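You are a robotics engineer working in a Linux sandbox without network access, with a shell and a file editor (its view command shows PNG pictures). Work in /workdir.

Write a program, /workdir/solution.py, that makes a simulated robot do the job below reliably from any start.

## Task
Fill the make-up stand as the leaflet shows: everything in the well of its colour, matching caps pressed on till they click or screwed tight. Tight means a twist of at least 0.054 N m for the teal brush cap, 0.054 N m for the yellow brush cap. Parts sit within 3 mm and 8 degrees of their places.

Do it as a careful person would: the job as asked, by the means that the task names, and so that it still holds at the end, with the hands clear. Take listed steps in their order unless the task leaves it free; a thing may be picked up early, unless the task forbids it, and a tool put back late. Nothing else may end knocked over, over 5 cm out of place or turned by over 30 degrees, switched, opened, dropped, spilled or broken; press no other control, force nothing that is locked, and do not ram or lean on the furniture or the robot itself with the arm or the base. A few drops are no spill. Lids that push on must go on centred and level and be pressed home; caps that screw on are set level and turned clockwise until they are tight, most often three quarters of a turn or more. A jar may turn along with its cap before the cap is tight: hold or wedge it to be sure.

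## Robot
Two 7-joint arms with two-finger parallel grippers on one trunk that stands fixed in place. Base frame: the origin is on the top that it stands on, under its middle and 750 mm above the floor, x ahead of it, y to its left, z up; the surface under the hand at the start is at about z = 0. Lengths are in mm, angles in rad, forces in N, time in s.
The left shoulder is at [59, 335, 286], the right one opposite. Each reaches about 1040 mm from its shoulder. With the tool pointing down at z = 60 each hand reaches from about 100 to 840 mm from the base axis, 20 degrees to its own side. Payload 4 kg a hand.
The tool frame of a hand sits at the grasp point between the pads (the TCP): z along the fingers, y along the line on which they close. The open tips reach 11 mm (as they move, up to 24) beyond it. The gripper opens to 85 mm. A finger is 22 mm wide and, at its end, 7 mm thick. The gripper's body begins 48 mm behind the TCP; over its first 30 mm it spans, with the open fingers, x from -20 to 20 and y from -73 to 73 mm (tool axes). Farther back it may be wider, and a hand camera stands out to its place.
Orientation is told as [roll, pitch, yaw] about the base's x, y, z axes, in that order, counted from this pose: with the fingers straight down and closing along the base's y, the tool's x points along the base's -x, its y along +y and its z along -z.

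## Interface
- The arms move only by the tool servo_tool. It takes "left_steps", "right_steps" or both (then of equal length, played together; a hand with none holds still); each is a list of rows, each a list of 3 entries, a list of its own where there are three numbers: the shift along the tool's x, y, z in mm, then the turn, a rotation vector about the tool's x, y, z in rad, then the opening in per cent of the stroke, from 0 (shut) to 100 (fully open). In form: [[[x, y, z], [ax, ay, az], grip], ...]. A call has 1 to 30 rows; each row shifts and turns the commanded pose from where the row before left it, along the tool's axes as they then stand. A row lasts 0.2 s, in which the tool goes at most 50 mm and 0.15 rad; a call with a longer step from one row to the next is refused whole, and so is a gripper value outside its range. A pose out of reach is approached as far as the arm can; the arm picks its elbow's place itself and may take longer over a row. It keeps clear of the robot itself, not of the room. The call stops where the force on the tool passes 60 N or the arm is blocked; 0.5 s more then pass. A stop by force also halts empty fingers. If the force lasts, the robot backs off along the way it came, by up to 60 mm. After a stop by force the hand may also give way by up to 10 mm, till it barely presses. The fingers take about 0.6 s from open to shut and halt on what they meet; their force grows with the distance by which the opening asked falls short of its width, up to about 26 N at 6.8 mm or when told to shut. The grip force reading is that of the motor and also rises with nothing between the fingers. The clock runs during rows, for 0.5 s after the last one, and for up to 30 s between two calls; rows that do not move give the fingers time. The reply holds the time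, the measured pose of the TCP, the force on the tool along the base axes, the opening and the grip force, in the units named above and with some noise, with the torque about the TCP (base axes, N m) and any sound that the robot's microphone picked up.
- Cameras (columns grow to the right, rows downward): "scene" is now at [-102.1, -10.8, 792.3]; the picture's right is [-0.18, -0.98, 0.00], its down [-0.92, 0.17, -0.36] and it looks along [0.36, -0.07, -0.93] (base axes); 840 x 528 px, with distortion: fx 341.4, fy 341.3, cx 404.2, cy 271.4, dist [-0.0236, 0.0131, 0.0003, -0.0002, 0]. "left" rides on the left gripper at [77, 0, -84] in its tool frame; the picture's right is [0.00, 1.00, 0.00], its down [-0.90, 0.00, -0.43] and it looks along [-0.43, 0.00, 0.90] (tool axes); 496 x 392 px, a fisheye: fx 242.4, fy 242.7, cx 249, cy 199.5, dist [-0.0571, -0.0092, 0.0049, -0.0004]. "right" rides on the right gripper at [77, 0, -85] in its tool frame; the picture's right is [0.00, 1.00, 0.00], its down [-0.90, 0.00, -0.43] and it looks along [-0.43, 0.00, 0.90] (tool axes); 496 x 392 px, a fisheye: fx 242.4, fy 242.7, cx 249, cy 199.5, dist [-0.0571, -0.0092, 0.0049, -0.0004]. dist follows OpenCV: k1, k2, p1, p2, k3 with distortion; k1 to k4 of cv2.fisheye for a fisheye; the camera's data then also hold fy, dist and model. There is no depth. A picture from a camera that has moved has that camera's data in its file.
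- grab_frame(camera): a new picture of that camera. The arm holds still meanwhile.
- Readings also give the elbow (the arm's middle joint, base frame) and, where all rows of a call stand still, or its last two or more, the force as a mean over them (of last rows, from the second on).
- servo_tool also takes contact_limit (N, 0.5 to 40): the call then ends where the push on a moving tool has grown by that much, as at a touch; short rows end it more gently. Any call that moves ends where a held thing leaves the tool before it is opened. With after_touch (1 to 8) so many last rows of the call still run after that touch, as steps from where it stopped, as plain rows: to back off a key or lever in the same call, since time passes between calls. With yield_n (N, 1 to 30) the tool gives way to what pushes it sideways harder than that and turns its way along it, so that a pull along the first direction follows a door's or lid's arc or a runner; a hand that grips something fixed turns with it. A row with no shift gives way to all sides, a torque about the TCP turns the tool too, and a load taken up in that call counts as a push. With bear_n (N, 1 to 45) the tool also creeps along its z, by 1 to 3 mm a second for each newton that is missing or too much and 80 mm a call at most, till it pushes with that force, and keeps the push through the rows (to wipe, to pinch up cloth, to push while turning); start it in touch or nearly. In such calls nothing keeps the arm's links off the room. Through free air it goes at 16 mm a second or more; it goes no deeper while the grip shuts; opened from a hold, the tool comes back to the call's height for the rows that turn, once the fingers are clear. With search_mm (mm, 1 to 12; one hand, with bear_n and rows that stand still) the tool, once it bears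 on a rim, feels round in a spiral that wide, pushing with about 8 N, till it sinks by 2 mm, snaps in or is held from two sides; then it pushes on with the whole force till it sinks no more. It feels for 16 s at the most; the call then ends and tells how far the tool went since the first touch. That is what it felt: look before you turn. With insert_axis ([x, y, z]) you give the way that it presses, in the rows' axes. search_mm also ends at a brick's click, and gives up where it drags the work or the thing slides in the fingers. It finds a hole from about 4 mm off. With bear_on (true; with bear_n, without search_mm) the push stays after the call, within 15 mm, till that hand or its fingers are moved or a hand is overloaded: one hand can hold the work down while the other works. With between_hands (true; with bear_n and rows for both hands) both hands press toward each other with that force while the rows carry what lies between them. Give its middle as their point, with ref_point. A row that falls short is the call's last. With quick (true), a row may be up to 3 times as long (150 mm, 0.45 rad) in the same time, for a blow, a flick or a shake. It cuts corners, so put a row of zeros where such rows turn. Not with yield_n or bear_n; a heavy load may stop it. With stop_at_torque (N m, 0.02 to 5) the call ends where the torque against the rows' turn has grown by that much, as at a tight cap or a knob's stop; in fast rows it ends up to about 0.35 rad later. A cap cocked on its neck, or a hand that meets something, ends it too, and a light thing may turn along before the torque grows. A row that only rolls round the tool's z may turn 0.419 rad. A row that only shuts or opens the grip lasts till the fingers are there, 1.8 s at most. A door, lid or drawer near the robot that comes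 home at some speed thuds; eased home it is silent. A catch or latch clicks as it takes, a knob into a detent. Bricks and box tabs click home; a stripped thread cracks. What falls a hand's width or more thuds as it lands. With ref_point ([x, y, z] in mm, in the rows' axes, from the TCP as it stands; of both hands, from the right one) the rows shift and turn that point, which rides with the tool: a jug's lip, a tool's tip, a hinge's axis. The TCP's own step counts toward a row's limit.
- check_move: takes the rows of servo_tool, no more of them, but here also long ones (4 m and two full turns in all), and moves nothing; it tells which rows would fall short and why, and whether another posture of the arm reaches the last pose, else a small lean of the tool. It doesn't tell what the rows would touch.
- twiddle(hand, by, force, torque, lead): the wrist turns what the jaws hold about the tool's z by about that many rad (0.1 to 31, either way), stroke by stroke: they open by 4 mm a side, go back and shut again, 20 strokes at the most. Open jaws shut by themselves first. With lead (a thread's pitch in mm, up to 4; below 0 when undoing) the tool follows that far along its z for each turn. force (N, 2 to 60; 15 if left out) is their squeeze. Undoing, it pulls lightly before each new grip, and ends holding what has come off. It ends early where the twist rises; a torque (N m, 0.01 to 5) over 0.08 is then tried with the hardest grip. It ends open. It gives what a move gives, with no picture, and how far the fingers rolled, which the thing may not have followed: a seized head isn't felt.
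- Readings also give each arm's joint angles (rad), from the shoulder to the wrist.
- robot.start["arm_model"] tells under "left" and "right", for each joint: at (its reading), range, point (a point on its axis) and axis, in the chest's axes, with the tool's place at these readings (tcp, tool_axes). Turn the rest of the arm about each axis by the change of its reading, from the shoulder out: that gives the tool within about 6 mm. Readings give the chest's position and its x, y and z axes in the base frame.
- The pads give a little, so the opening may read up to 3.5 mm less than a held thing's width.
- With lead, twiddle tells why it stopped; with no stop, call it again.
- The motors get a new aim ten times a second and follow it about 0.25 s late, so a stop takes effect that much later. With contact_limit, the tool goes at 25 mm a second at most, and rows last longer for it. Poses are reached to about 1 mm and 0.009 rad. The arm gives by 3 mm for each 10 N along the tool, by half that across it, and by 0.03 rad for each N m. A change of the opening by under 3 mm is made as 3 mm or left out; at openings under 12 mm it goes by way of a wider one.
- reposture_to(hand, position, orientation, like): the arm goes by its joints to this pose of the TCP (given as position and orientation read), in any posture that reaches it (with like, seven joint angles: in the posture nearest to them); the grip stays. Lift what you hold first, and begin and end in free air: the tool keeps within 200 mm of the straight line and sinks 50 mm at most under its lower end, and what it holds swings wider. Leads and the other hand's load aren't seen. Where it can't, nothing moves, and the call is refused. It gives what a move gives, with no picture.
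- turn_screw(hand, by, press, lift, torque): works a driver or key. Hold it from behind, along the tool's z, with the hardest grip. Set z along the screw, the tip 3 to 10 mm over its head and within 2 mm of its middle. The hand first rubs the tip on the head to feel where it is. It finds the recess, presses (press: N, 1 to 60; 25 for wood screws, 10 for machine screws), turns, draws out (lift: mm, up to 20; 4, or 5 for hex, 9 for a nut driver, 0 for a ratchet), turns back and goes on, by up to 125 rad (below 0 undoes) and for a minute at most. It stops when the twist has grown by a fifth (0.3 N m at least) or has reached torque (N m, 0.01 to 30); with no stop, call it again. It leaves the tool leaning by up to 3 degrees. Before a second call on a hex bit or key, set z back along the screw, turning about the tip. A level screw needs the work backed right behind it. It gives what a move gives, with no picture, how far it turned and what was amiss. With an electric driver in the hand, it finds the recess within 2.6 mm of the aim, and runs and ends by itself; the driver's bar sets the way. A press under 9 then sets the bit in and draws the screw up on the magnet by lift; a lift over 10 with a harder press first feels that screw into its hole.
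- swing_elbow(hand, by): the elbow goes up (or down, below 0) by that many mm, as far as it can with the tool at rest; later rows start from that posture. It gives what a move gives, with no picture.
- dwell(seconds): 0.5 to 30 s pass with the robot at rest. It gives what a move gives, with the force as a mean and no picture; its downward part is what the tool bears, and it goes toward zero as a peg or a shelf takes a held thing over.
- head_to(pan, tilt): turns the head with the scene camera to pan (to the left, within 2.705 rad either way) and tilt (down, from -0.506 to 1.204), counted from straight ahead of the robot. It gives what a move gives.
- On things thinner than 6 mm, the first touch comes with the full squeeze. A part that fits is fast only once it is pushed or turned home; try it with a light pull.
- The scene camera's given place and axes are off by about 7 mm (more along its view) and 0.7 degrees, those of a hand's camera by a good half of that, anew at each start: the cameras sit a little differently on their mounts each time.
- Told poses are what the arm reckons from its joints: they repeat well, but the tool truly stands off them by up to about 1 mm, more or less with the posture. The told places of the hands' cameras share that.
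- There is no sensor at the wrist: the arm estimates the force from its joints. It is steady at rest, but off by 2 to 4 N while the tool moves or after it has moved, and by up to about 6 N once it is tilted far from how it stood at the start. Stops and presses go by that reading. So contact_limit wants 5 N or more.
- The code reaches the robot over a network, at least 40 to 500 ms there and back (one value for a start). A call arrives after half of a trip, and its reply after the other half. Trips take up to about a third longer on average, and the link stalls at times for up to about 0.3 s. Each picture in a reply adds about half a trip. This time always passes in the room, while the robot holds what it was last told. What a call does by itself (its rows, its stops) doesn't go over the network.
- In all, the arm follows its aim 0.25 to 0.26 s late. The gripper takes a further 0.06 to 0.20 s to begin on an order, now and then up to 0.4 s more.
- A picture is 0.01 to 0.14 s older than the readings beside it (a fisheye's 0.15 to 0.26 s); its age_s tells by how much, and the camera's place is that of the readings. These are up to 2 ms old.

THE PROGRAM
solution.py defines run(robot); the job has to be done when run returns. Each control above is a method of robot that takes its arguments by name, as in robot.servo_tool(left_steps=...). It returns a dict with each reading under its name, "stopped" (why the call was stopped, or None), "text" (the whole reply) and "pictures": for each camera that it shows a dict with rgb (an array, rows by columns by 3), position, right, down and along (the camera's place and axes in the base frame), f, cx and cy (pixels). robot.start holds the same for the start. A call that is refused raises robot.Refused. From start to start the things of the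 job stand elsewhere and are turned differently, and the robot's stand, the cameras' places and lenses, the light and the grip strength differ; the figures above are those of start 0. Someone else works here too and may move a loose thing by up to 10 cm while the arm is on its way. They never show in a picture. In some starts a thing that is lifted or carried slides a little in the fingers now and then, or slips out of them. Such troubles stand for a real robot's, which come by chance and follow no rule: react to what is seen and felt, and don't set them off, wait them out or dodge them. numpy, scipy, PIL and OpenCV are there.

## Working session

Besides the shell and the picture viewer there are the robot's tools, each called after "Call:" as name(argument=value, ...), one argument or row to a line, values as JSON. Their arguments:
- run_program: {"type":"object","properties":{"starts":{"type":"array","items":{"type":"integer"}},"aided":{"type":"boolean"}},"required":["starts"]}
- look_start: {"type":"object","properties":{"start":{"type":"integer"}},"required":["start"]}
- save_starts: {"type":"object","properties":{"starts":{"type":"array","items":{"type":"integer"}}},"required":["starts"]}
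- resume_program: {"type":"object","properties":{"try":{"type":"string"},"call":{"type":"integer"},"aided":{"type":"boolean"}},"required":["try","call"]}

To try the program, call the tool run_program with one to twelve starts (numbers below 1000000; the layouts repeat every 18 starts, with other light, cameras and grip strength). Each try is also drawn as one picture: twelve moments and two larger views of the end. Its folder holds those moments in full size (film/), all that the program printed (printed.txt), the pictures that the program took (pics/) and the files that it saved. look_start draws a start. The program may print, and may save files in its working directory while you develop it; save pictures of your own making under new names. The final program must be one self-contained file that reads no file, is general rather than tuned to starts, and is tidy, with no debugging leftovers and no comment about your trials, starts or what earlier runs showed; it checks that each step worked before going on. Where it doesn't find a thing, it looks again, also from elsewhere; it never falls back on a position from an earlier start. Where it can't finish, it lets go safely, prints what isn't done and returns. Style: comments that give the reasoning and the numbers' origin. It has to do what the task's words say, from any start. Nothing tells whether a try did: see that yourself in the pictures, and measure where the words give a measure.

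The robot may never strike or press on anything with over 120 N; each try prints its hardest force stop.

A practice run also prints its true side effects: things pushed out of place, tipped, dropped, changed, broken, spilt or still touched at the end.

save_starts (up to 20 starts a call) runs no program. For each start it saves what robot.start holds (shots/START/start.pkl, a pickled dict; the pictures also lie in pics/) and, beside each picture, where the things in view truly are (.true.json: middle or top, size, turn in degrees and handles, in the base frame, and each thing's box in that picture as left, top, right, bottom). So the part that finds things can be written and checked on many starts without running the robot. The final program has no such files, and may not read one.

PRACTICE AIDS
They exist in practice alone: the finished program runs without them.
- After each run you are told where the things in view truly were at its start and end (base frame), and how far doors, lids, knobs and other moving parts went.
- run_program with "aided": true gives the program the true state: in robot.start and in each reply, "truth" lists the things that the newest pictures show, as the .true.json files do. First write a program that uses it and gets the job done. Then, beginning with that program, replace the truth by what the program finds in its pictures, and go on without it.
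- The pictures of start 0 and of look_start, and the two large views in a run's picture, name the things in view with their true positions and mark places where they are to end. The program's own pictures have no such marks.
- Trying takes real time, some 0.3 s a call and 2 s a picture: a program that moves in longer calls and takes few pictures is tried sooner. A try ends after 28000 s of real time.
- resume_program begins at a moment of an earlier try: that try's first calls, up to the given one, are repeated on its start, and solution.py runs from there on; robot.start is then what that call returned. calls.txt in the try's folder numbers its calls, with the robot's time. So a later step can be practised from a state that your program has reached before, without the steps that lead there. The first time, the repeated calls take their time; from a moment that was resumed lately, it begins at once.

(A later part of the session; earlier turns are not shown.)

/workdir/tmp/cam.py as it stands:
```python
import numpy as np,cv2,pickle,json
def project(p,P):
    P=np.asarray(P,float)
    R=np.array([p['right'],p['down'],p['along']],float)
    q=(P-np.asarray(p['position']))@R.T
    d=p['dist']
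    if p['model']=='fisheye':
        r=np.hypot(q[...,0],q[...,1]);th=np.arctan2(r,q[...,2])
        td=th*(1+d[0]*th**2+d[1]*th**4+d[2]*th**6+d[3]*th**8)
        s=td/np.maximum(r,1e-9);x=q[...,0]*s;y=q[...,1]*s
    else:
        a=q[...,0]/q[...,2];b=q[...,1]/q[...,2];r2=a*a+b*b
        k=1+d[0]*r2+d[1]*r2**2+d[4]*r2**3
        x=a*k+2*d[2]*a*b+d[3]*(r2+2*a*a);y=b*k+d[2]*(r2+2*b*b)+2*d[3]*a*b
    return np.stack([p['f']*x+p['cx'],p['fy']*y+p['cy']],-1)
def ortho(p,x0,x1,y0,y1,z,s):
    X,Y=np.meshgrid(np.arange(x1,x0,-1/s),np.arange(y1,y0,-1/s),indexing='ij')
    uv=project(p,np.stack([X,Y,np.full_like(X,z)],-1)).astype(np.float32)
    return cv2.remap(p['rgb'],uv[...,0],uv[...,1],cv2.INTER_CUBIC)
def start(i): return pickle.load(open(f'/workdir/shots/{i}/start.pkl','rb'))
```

View /workdir/tmp/m.png

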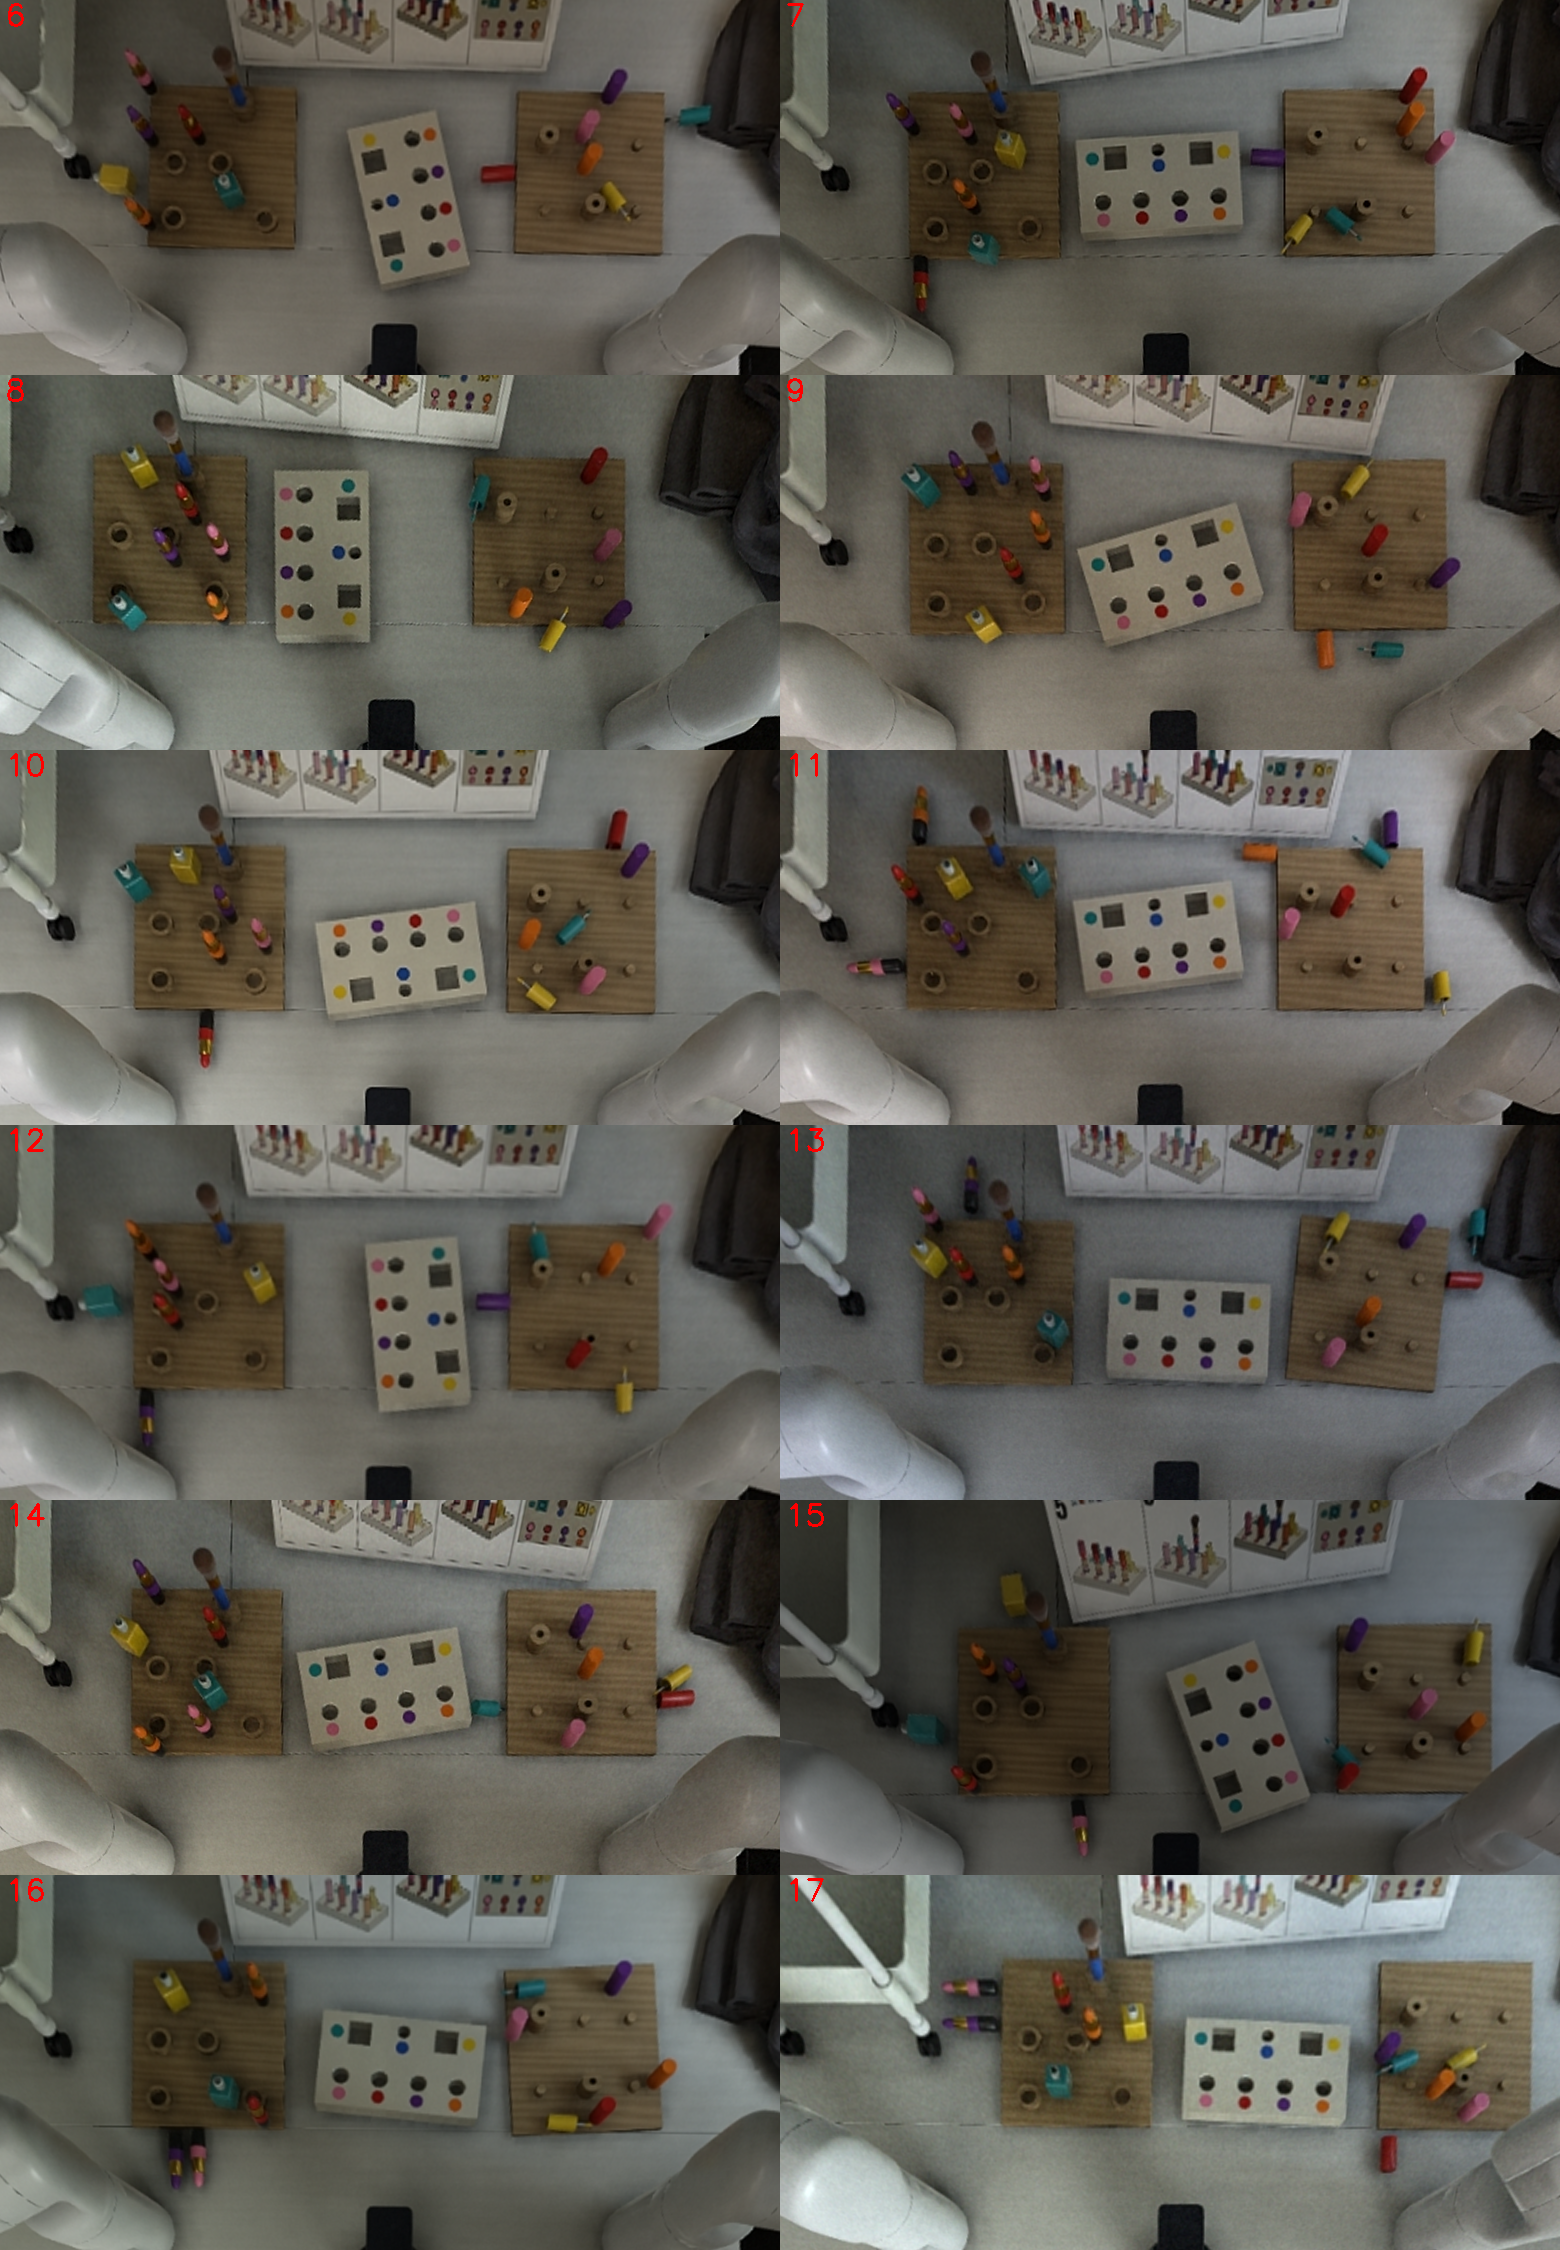

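Call:
look_start(
  start=2,
)

```text
time: 0.0
left_position: [452.7, 81.7, 332.3]
left_orientation: [0.0, 0.0, 0.0]
left_wrist_force: [0.0, 0.0, 0.0]
left_torque: [0.0, 0.0, 0.0]
left_gripper_width: 85.1
left_finger_force: 0.0
left_joint angles: [0.363, 0.391, -0.307, 1.306, 0.115, 1.463, 2.48]
left_elbow: [210.1, 278.9, 676.1]
right_position: [487.4, -240.7, 263.6]
right_orientation: [0.0, -0.002, -0.001]
right_wrist_force: [0.0, 0.0, 0.0]
right_torque: [0.0, 0.0, 0.0]
right_gripper_width: 85.1
right_finger_force: 0.0
right_joint angles: [-0.44, 0.534, -1.019, 1.559, 0.466, 1.311, 2.503]
right_elbow: [245.9, -426.9, 651.0]
chest position: [-0.0, 0.1, 285.8]
chest axes: [[1.0, -0.0002, 0.0], [0.0002, 1.0, 0.0], [0.0, 0.0, 1.0]]
head pan, tilt: [-0.182, 1.201]
pictures: runs/002_start2/pics/000_scene.png, runs/002_start2/pics/000_right.png, runs/002_start2/pics/000_left.png
```

View /workdir/runs/002_start2/pics/000_scene.png

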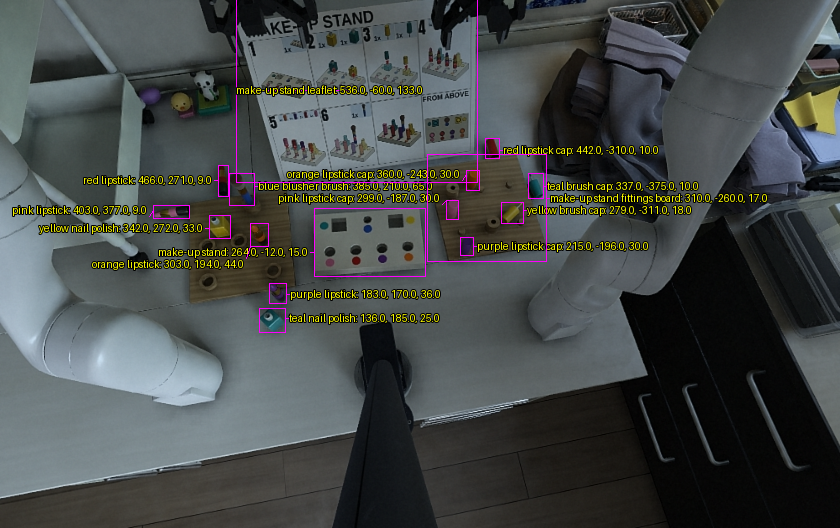

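```bash
cd /workdir; cat > tmp/base0.py <<'E'
import numpy as np, cv2, pickle
from scipy.spatial.transform import Rotation as Rot
R0=np.diag([-1.,1,-1])
def pose(r,h):
    return np.array(r[h+'_position'],float), Rot.from_euler('xyz',r[h+'_orientation']).as_matrix()@R0
class B:
    def __init__(s,robot):
        s.robot=robot; s.r=robot.start; s.g={'left':100,'right':100}; s.n=0
    def move(s,h,p,R,g=None,**kw):
        if g is not None: s.g[h]=g
        p0,Ra=pose(s.r,h); p=np.array(p,float)
        rv=Rot.from_matrix(Ra.T@R).as_rotvec()
        n=int(max(np.ceil(np.linalg.norm(p-p0)/40),np.ceil(np.linalg.norm(rv)/0.14),1))
        rows=[]
        for i in range(n):
            Ri=Ra@Rot.from_rotvec(rv*i/n).as_matrix()
            rows.append([list(map(float,Ri.T@(p-p0)/n)),list(map(float,rv/n)),s.g[h]])
        s.r=s.robot.servo_tool(**{h+'_steps':rows},**kw)
        q,Q=pose(s.r,h)
        print(h,'->',p,'err',np.round(q-p,1),np.round(Rot.from_matrix(Q@R.T).as_rotvec(),3),s.r['stopped'],s.r[h+'_joint angles'],s.r['time'])
        return s.r
    def pic(s,c):
        r=s.robot.grab_frame(camera=c)
        pickle.dump(r,open(f'pic{s.n:03d}.pkl','wb')); s.n+=1
        return r
def ori(r,p,y): return Rot.from_euler('xyz',[r,p,y]).as_matrix()@R0
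E
cp tmp/base0.py solution.py; cat >> solution.py <<'E'
def run(robot):
    b=B(robot)
    print(robot.start['truth'])
    b.move('left',[330,200,260],ori(0,0,0))
    r=b.pic('left'); print({k:v for k,v in r.items() if k not in('pictures','truth')})
    b.move('right',[380,-240,260],ori(0,0,0))
    print(b.r['text'], b.r['pictures'].keys())
    b.pic('right')
    for y in (-160,-60,40):
        b.move('right',[430,y,200],ori(0,-0.5,0)); b.pic('right')
    b.move('right',[290,-12,140],ori(0,0.3,0)); b.pic('right')
    b.move('right',[270,-12,90],ori(0,0.0,0)); b.pic('right')
    b.move('right',[320,-260,160],ori(0,0.3,0)); b.pic('right')
    b.move('right',[300,-330,70],ori(0,0.0,0)); b.pic('right')
    b.move('right',[400,-280,80],ori(0,0.0,0)); b.pic('right')
    b.move('left',[320,230,160],ori(0,0,0)); b.pic('left')
    b.move('left',[270,230,110],ori(0,-0.4,0)); b.pic('left')
    b.pic('scene')
E
```

```text
(no output)
```

Call:
run_program(
  starts=[2],
  aided=true,
)

```text
start 2: the program ran to its end; ended at 23 s after 25 calls; force stops 0; side effects: none; picture: runs/003_start2/film.png
truly, at the start (base frame, mm): make-up stand middle [264.0, -12.0, 15.0], turned -96.0 degrees; pink lipstick middle [403.0, 377.0, 9.0], turned 180.0 degrees; red lipstick middle [466.0, 271.0, 9.0], turned 92.0 degrees; purple lipstick middle [183.0, 170.0, 36.0], turned -86.0 degrees; orange lipstick middle [303.0, 194.0, 44.0], turned -167.0 degrees; teal nail polish middle [136.0, 185.0, 25.0], turned -53.0 degrees; yellow nail polish middle [342.0, 272.0, 33.0], turned 1.0 degrees; blue blusher brush middle [385.0, 210.0, 65.0], turned 90.0 degrees; pink lipstick cap middle [299.0, -187.0, 30.0], turned -155.0 degrees; red lipstick cap middle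 [442.0, -310.0, 10.0], turned 90.0 degrees; purple lipstick cap middle [215.0, -196.0, 30.0], turned 48.0 degrees; orange lipstick cap middle [360.0, -243.0, 30.0], turned 158.0 degrees; teal brush cap middle [337.0, -375.0, 10.0], turned 99.0 degrees; yellow brush cap middle [279.0, -311.0, 18.0], turned -145.0 degrees; make-up stand leaflet middle [536.0, -60.0, 133.0], turned -90.0 degrees; make-up stand fittings board middle [310.0, -260.0, 17.0], turned -90.0 degrees
truly, at the end (base frame, mm): make-up stand middle [197.0, -16.0, 15.0], turned -95.0 degrees; pink lipstick middle [403.0, 377.0, 9.0], turned 180.0 degrees; red lipstick middle [466.0, 271.0, 9.0], turned 92.0 degrees; purple lipstick middle [183.0, 170.0, 36.0], turned -86.0 degrees; orange lipstick middle [303.0, 194.0, 44.0], turned -167.0 degrees; teal nail polish middle [136.0, 185.0, 25.0], turned -53.0 degrees; yellow nail polish middle [342.0, 272.0, 33.0], turned 1.0 degrees; blue blusher brush middle [385.0, 210.0, 65.0], turned 90.0 degrees; pink lipstick cap middle [299.0, -187.0, 30.0], turned -155.0 degrees; red lipstick cap middle [442.0, -310.0, 10.0], turned 90.0 degrees; purple lipstick cap middle [215.0, -196.0, 30.0], turned 48.0 degrees; orange lipstick cap middle [360.0, -243.0, 30.0], turned 158.0 degrees; teal brush cap middle [337.0, -375.0, 10.0], turned 99.0 degrees; yellow brush cap middle [279.0, -311.0, 18.0], turned -145.0 degrees; make-up stand fittings board middle [310.0, -260.0, 17.0], turned -90.0 degrees; make-up stand parts board middle [310.0, 240.0, 16.0], turned -90.0 degrees
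34.0], 'yaw': -90.0, 'tilt': 0, 'foot_top_z': [0.0, 34.0]}]
left -> [330. 200. 260.] err [-0.2  0.4  0.1] [-0.002 -0.002 -0.   ] None [0.161, 0.045, -0.291, 1.977, 0.014, 1.117, 2.683] 1.7
{'stopped': None, 'text': 'taken', 'taken': ''}
right -> [ 380. -240.  260.] err [ 0.  -0.5 -0.4] [-0.002 -0.005 -0.002] None [-0.675, 0.284, -1.171, 1.878, 0.291, 1.162, 2.541] 3.3
time: 3.3
left_position: [330.1, 199.9, 260.0]
left_orientation: [0.0, 0.002, 0.0]
left_wrist_force: [1.3, -1.6, 2.0]
left_torque: [0.24, 0.05, 0.07]
left_gripper_width: 85.1
left_finger_force: 0.0
left_joint angles: [0.162, 0.051, -0.293, 1.972, 0.016, 1.122, 2.679]
left_elbow: [80.0, 332.0, 705.9]
right_position: [380.0, -240.5, 259.6]
right_orientation: [-0.002, -0.005, -0.002]
right_wrist_force: [0.3, 1.4, -0.1]
right_torque: [-0.15, -0.01, 0.02]
right_gripper_width: 85.1
right_finger_force: 0.0
right_joint angles: [-0.675, 0.284, -1.171, 1.878, 0.291, 1.162, 2.541]
right_elbow: [141.9, -407.8, 690.9]
right joints allow a turn about the tool's z of: [5.934, -1.571]
chest position: [-0.0, 0.1, 285.8]
chest axes: [[1.0, 0.0, 0.0], [0.0, 1.0, 0.0], [0.0, 0.0, 1.0]]
head pan, tilt: [-0.182, 1.201] dict_keys([])
right -> [ 430. -160.  200.] err [-0.6  0.7  0.3] [0.002 0.008 0.005] None [0.065, 0.213, -0.672, 2.213, 0.929, 0.559, 1.689] 5.5
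right -> [430. -60. 200.] err [-0.2  0.6 -0.2] [ 0.     0.001 -0.005] None [0.361, 0.379, -0.674, 2.018, 1.0, 0.787, 1.445] 7.1
right -> [430.  40. 200.] err [ 0.7 -0.7 -0.3] [ 0.     0.001 -0.005] None [0.579, 0.546, -0.66, 1.761, 1.004, 0.974, 1.389] 8.7
right -> [290. -12. 140.] err [ 0.  -0.8  0.5] [ 0.005 -0.004  0.009] None [0.187, 0.768, -0.97, 1.74, 0.398, 1.103, 1.888] 10.9
right -> [270. -12.  90.] err [ 0.4  0.  -0.1] [-0.004  0.002 -0.005] None [0.449, 0.642, -0.773, 2.007, 0.653, 0.761, 1.518] 12.5
right -> [ 320. -260.  160.] err [-0.5  0.8  0.4] [ 0.007 -0.001 -0.   ] None [-0.565, 0.593, -1.089, 2.014, 0.405, 1.143, 2.4] 14.9
right -> [ 300. -330.   70.] err [ 0.6 -1.2  0.8] [-0.005 -0.002  0.003] None [-0.634, 0.504, -0.831, 2.463, 0.89, 0.485, 2.185] 16.7
right -> [ 400. -280.   80.] err [ 0.7 -0.7 -0.7] [-0.005  0.002  0.005] None [-0.466, 0.649, -0.866, 2.135, 0.784, 0.717, 2.215] 19.1
left -> [320. 230. 160.] err [-0.2  0.1 -0.6] [0.    0.002 0.   ] None [0.127, 0.173, -0.265, 2.234, 0.065, 0.744, 2.704] 20.6
left -> [270. 230. 110.] err [21.6 -0.1 22. ] [-0.002  0.176  0.003] None [0.314, 0.087, -0.243, 2.527, 0.394, 0.365, 2.225] 22.2
```

```bash
cd /workdir; ls runs/003_start2 runs/003_start2/*/; cat runs/003_start2/calls.txt | cut -c1-200 | head; cd tmp; python3 -c "
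from cam import *
import glob
fs=sorted(glob.glob('../runs/003_start2/**/pic0*.pkl',recursive=True))
ims=[list(pickle.load(open(f,'rb'))['pictures'].values())[0]['rgb'][::-1,::-1,::-1] for f in fs]
ims=[cv2.resize(i,None,fx=2,fy=2,interpolation=cv2.INTER_CUBIC) for i in ims]
cv2.imwrite('m.png',np.vstack([np.hstack(ims[2:4]),np.hstack(ims[4:6])]))
cv2.imwrite('m1.png',np.vstack([np.hstack(ims[6:8]),np.hstack(ims[8:10]),np.hstack(ims[10:12])]))
"
```

```text
runs/003_start2:
calls.txt
film
film.png
pic000.pkl
pic001.pkl
pic002.pkl
pic003.pkl
pic004.pkl
pic005.pkl
pic006.pkl
pic007.pkl
pic008.pkl
pic009.pkl
pic010.pkl
pic011.pkl
pic012.pkl
pics
printed.txt
solution.py

runs/003_start2/film/:
00_0s.png
01_5s.png
02_5s.png
03_11s.png
04_11s.png
05_17s.png
06_17s.png
07_22s.png
08_22s.png
09_23s.png
10_23s.png
11_23s.png

runs/003_start2/pics/:
000_left.json
000_left.png
000_right.json
000_right.png
000_scene.json
000_scene.png
002_left.json
002_left.png
004_right.json
004_right.png
007_right.json
007_right.png
009_right.json
009_right.png
011_right.json
011_right.png
014_right.json
014_right.png
016_right.json
016_right.png
018_right.json
018_right.png
021_right.json
021_right.png
023_right.json
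023_right.png
025_left.json
025_left.png
028_left.json
028_left.png
029_scene.json
029_scene.png
1 1.7 s servo_tool
2 1.9 s grab_frame
3 3.3 s servo_tool
4 3.5 s grab_frame
5 5.5 s servo_tool
6 5.7 s grab_frame
7 7.1 s servo_tool
8 7.3 s grab_frame
9 8.7 s servo_tool
10 8.9 s grab_frame
```

View /workdir/tmp/m.png

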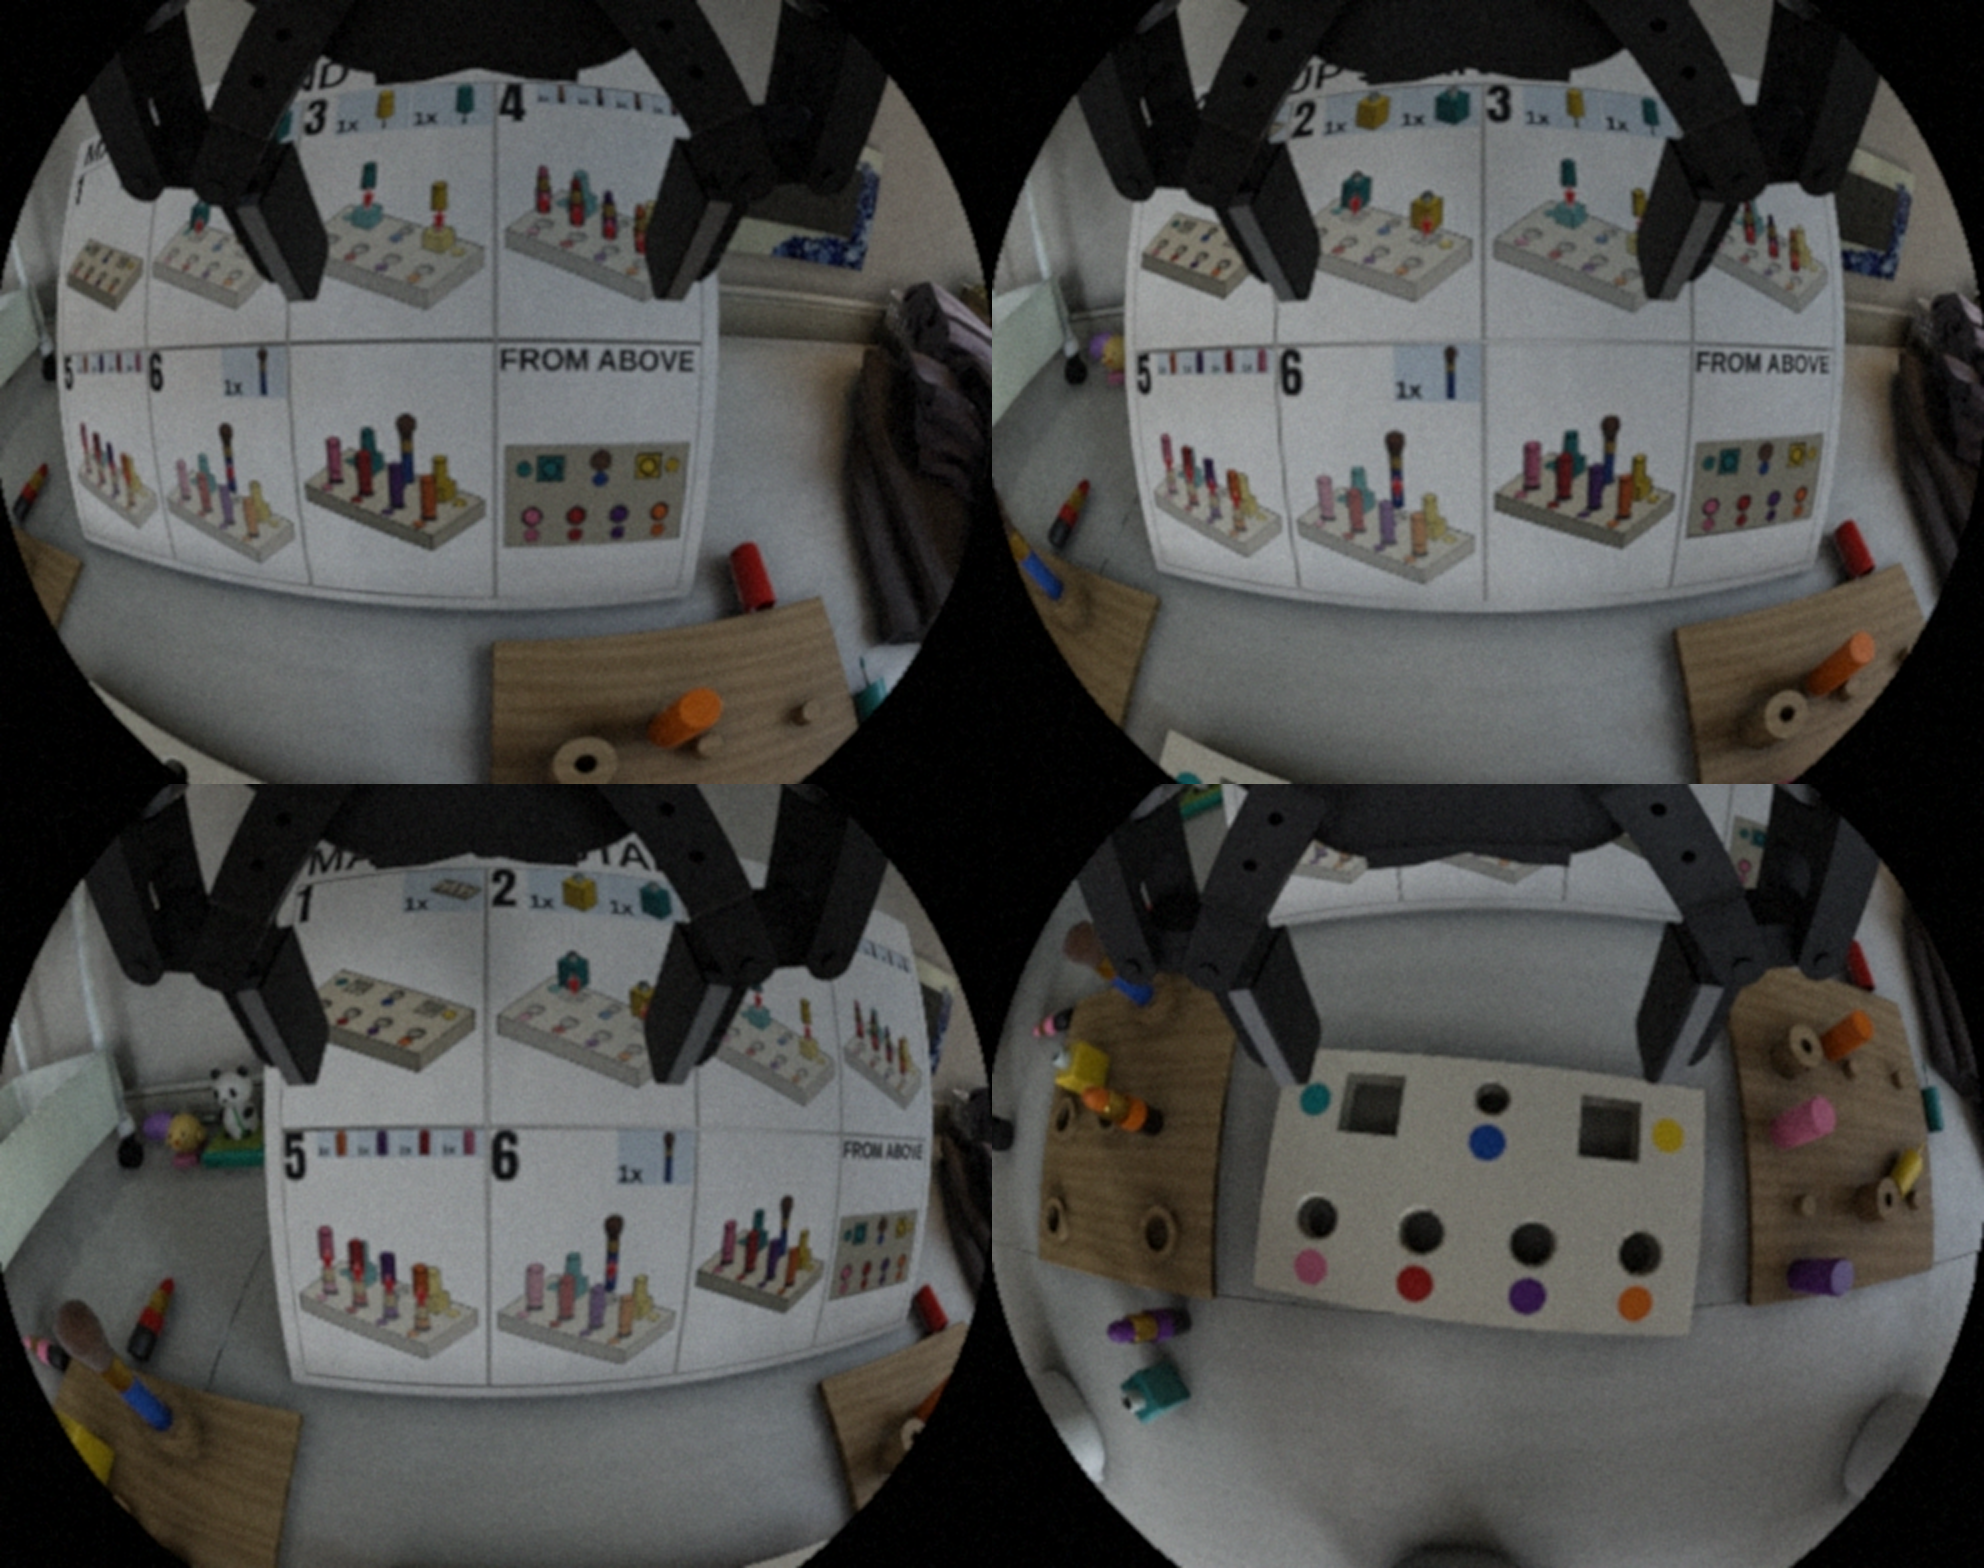

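View /workdir/tmp/m1.png

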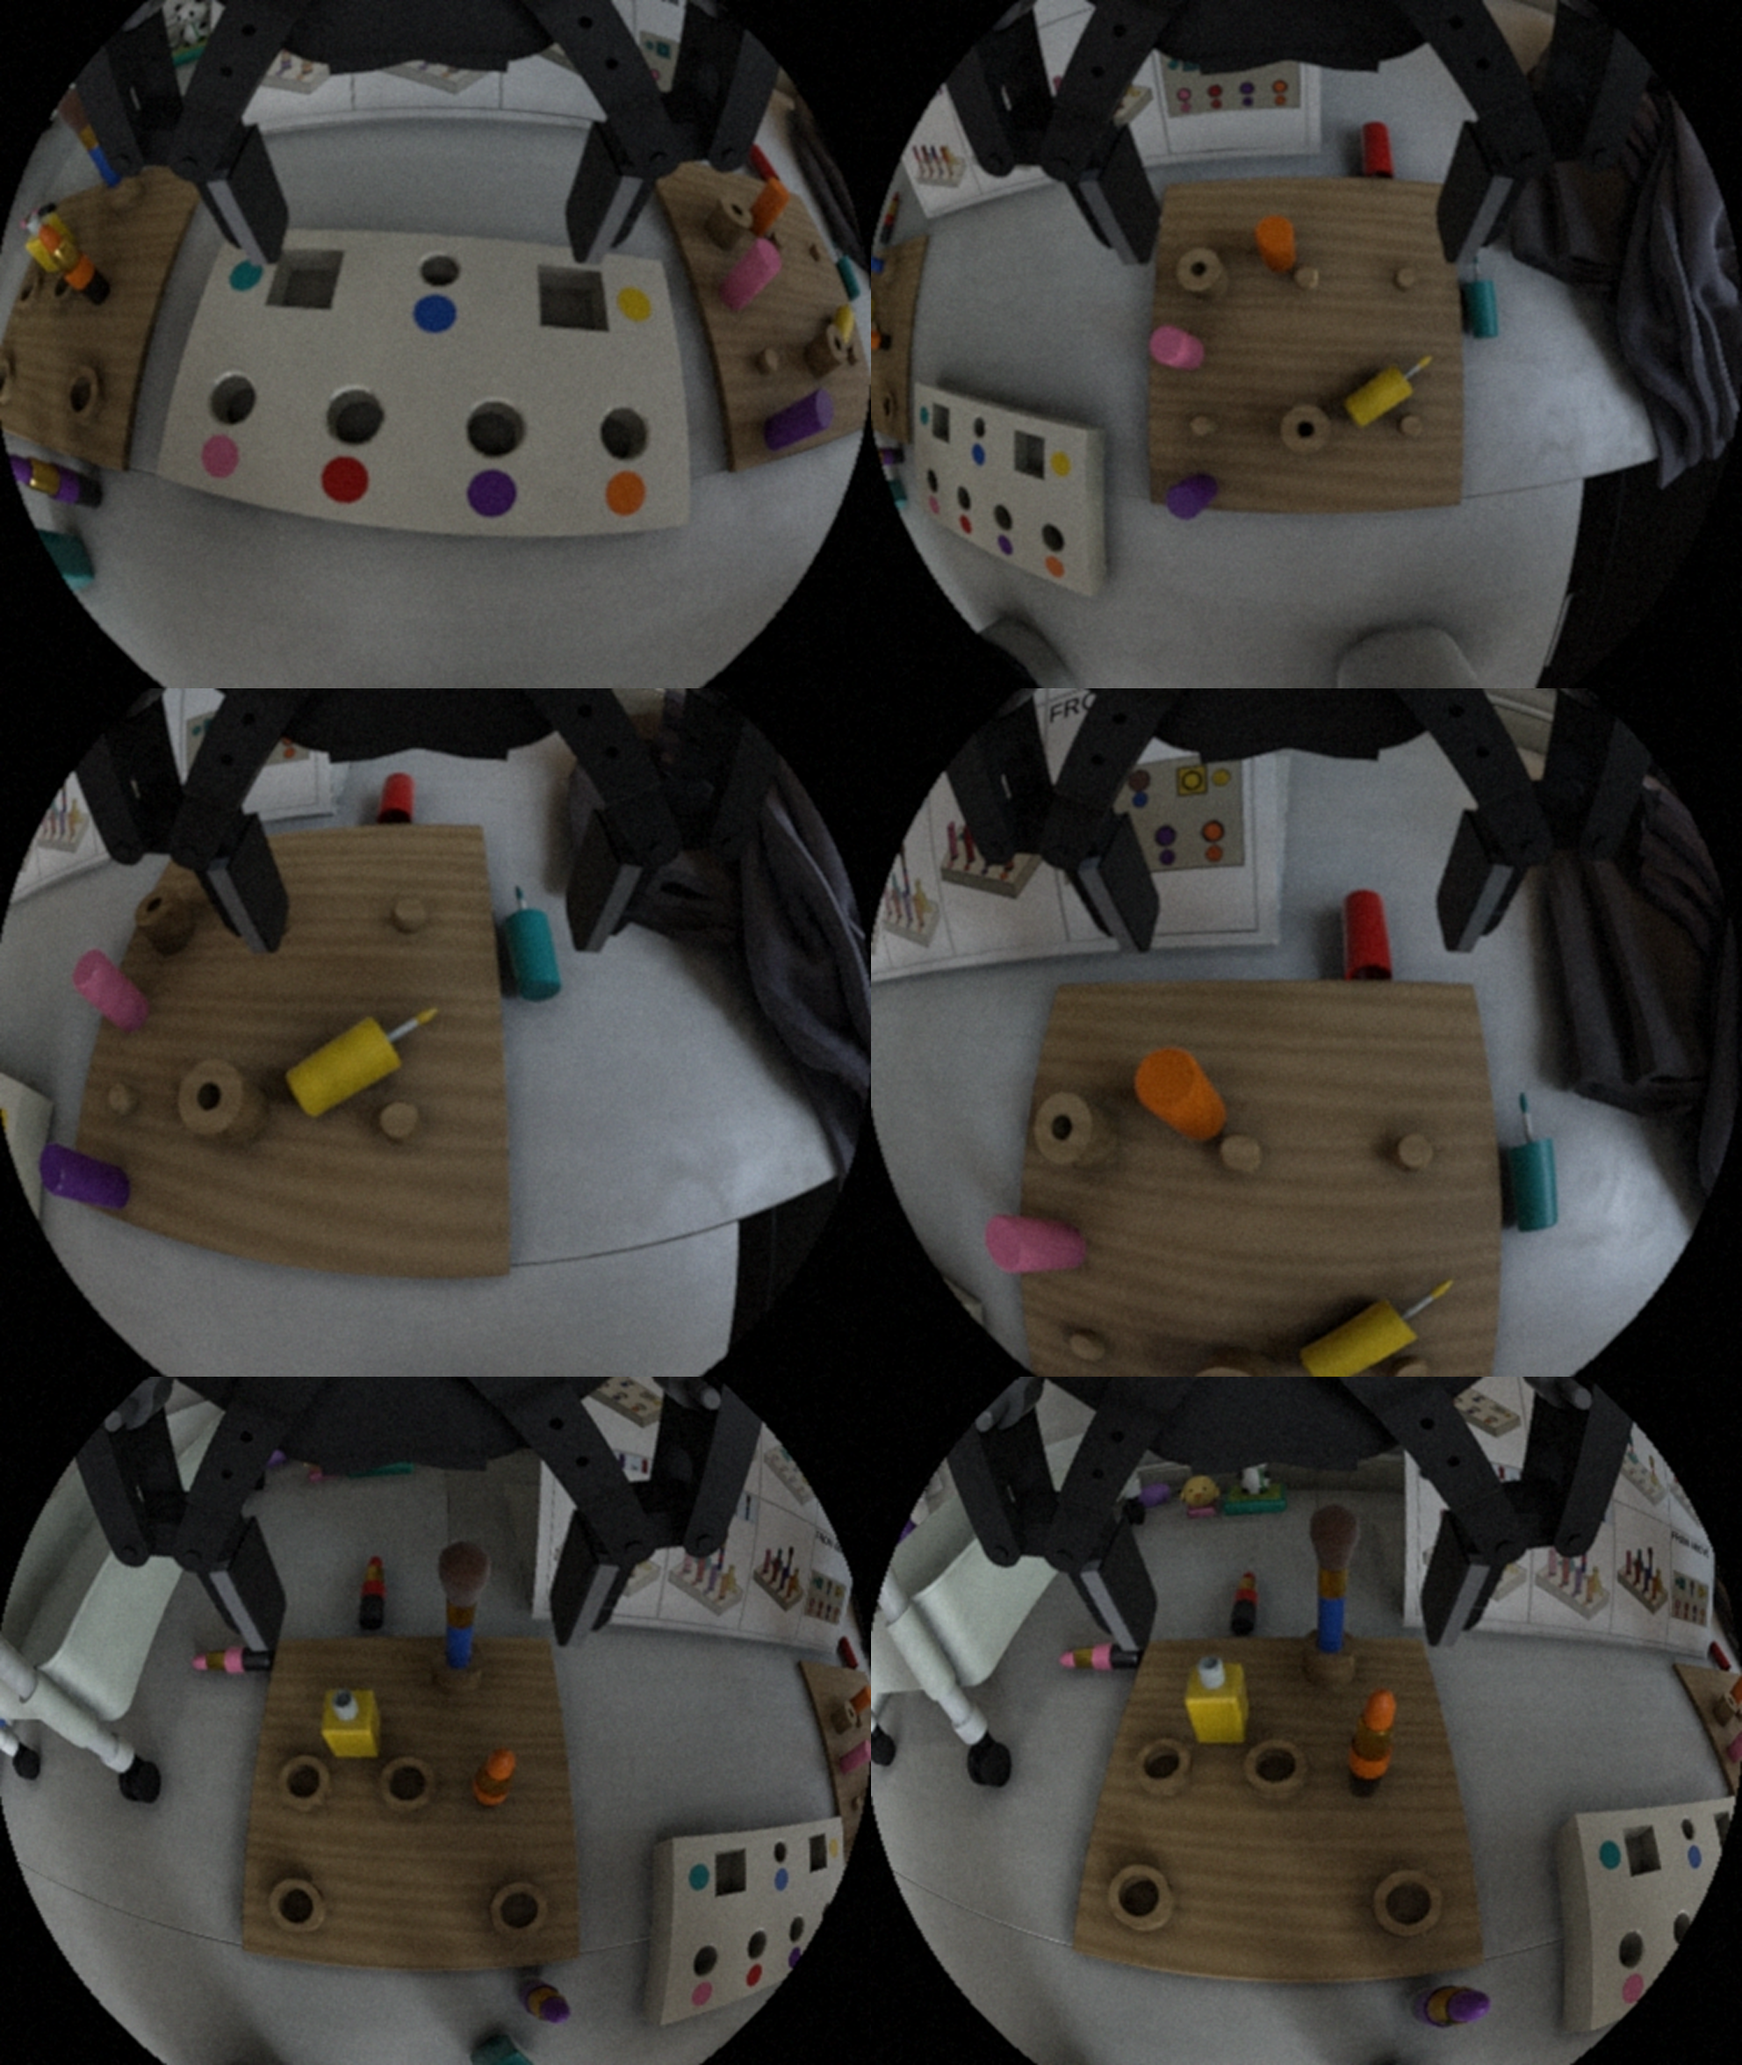

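View /workdir/runs/003_start2/film.png

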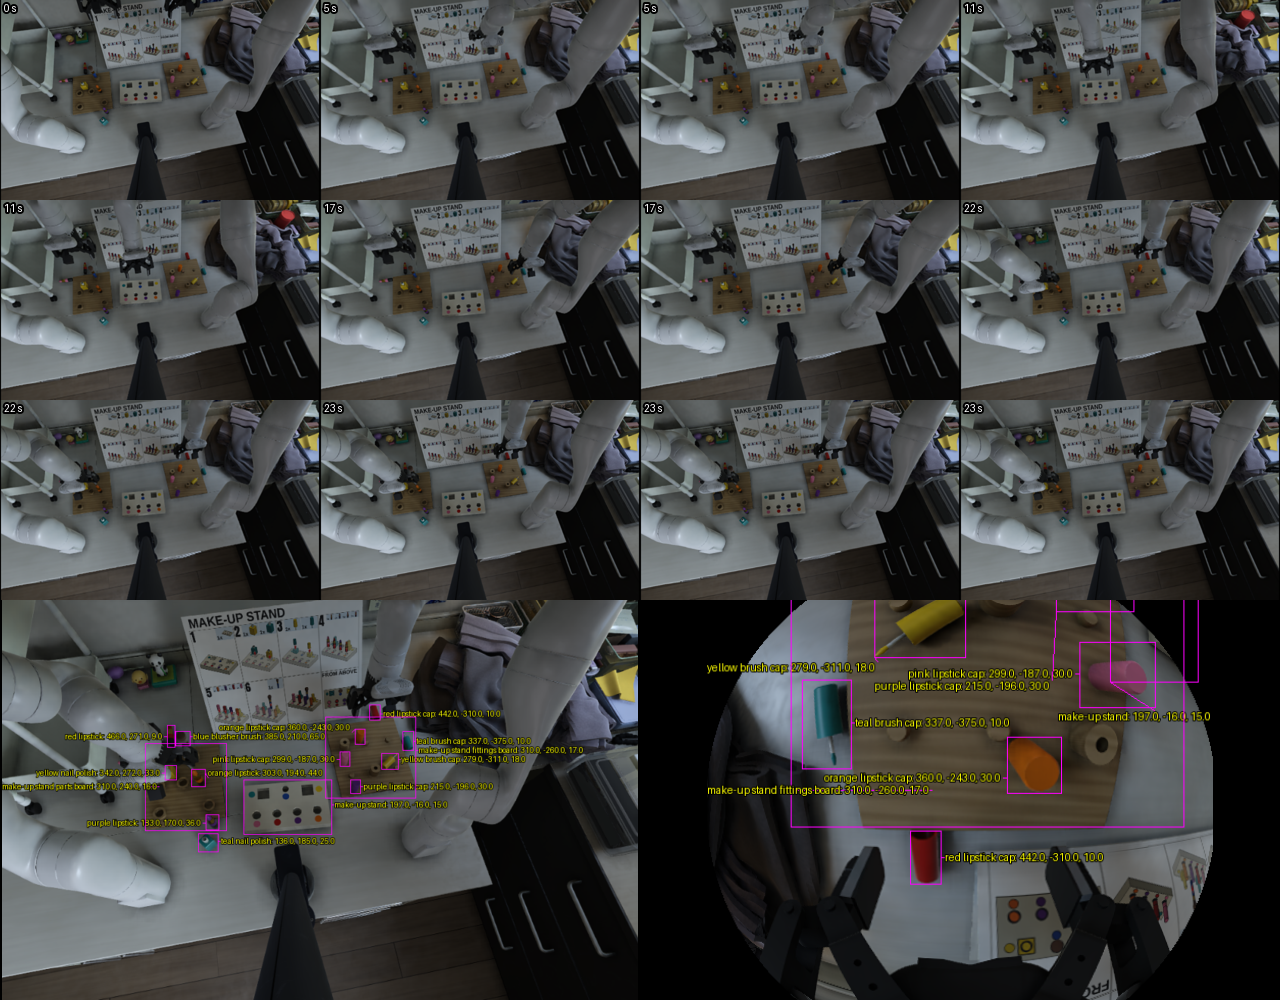

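```bash
cd /workdir/tmp
python3 -c "
from cam import *
ims=[]
for n in (5,6):
    r=pickle.load(open(f'../runs/003_start2/pic00{n}.pkl','rb'))
    t=[x for x in r['truth'] if x['name']=='make-up stand'][0];print(t)
    p=r['pictures']['right']
    a=np.radians(t['yaw']);c=t['centre']
    U,V=np.meshgrid(np.arange(-120,120,.2),np.arange(75,-75,-.2))
    P=np.stack([c[0]+U*np.cos(a)-V*np.sin(a),c[1]+U*np.sin(a)+V*np.cos(a),U*0+30],-1)
    uv=project(p,P).astype(np.float32)
    o=cv2.remap(p['rgb'],uv[...,0],uv[...,1],cv2.INTER_CUBIC)[:,:,::-1]
    ims.append(np.clip(o*1.8,0,255).astype(np.uint8))
cv2.imwrite('m.png',np.vstack(ims))
print(r['truth'][1:4], r.keys(), p.keys())
"
```

```text
{'name': 'make-up stand', 'centre': [264.0, -12.0, 15.0], 'size': [210.0, 120.0, 30.0], 'yaw': -96.0, 'tilt': 0, 'foot_top_z': [0.0, 30.0]}
{'name': 'make-up stand', 'centre': [222.0, -14.0, 15.0], 'size': [210.0, 120.0, 30.0], 'yaw': -96.0, 'tilt': 0, 'foot_top_z': [0.0, 30.0]}
[{'name': 'pink lipstick', 'centre': [403.0, 377.0, 9.0], 'size': [19.0, 19.0, 72.0], 'yaw': 180.0, 'tilt': 90, 'foot_top_z': [-3.0, 22.0]}, {'name': 'red lipstick', 'centre': [466.0, 271.0, 9.0], 'size': [19.0, 19.0, 72.0], 'yaw': 92.0, 'tilt': 90, 'foot_top_z': [-1.0, 20.0]}, {'name': 'purple lipstick', 'centre': [183.0, 170.0, 36.0], 'size': [19.0, 19.0, 72.0], 'yaw': -86.0, 'tilt': 0, 'foot_top_z': [0.0, 72.0]}] dict_keys(['stopped', 'text', 'taken', 'truth', 'pictures']) dict_keys(['position', 'right', 'down', 'along', 'f', 'cx', 'cy', 'fy', 'dist', 'model', 'age_s', 'rgb'])
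```

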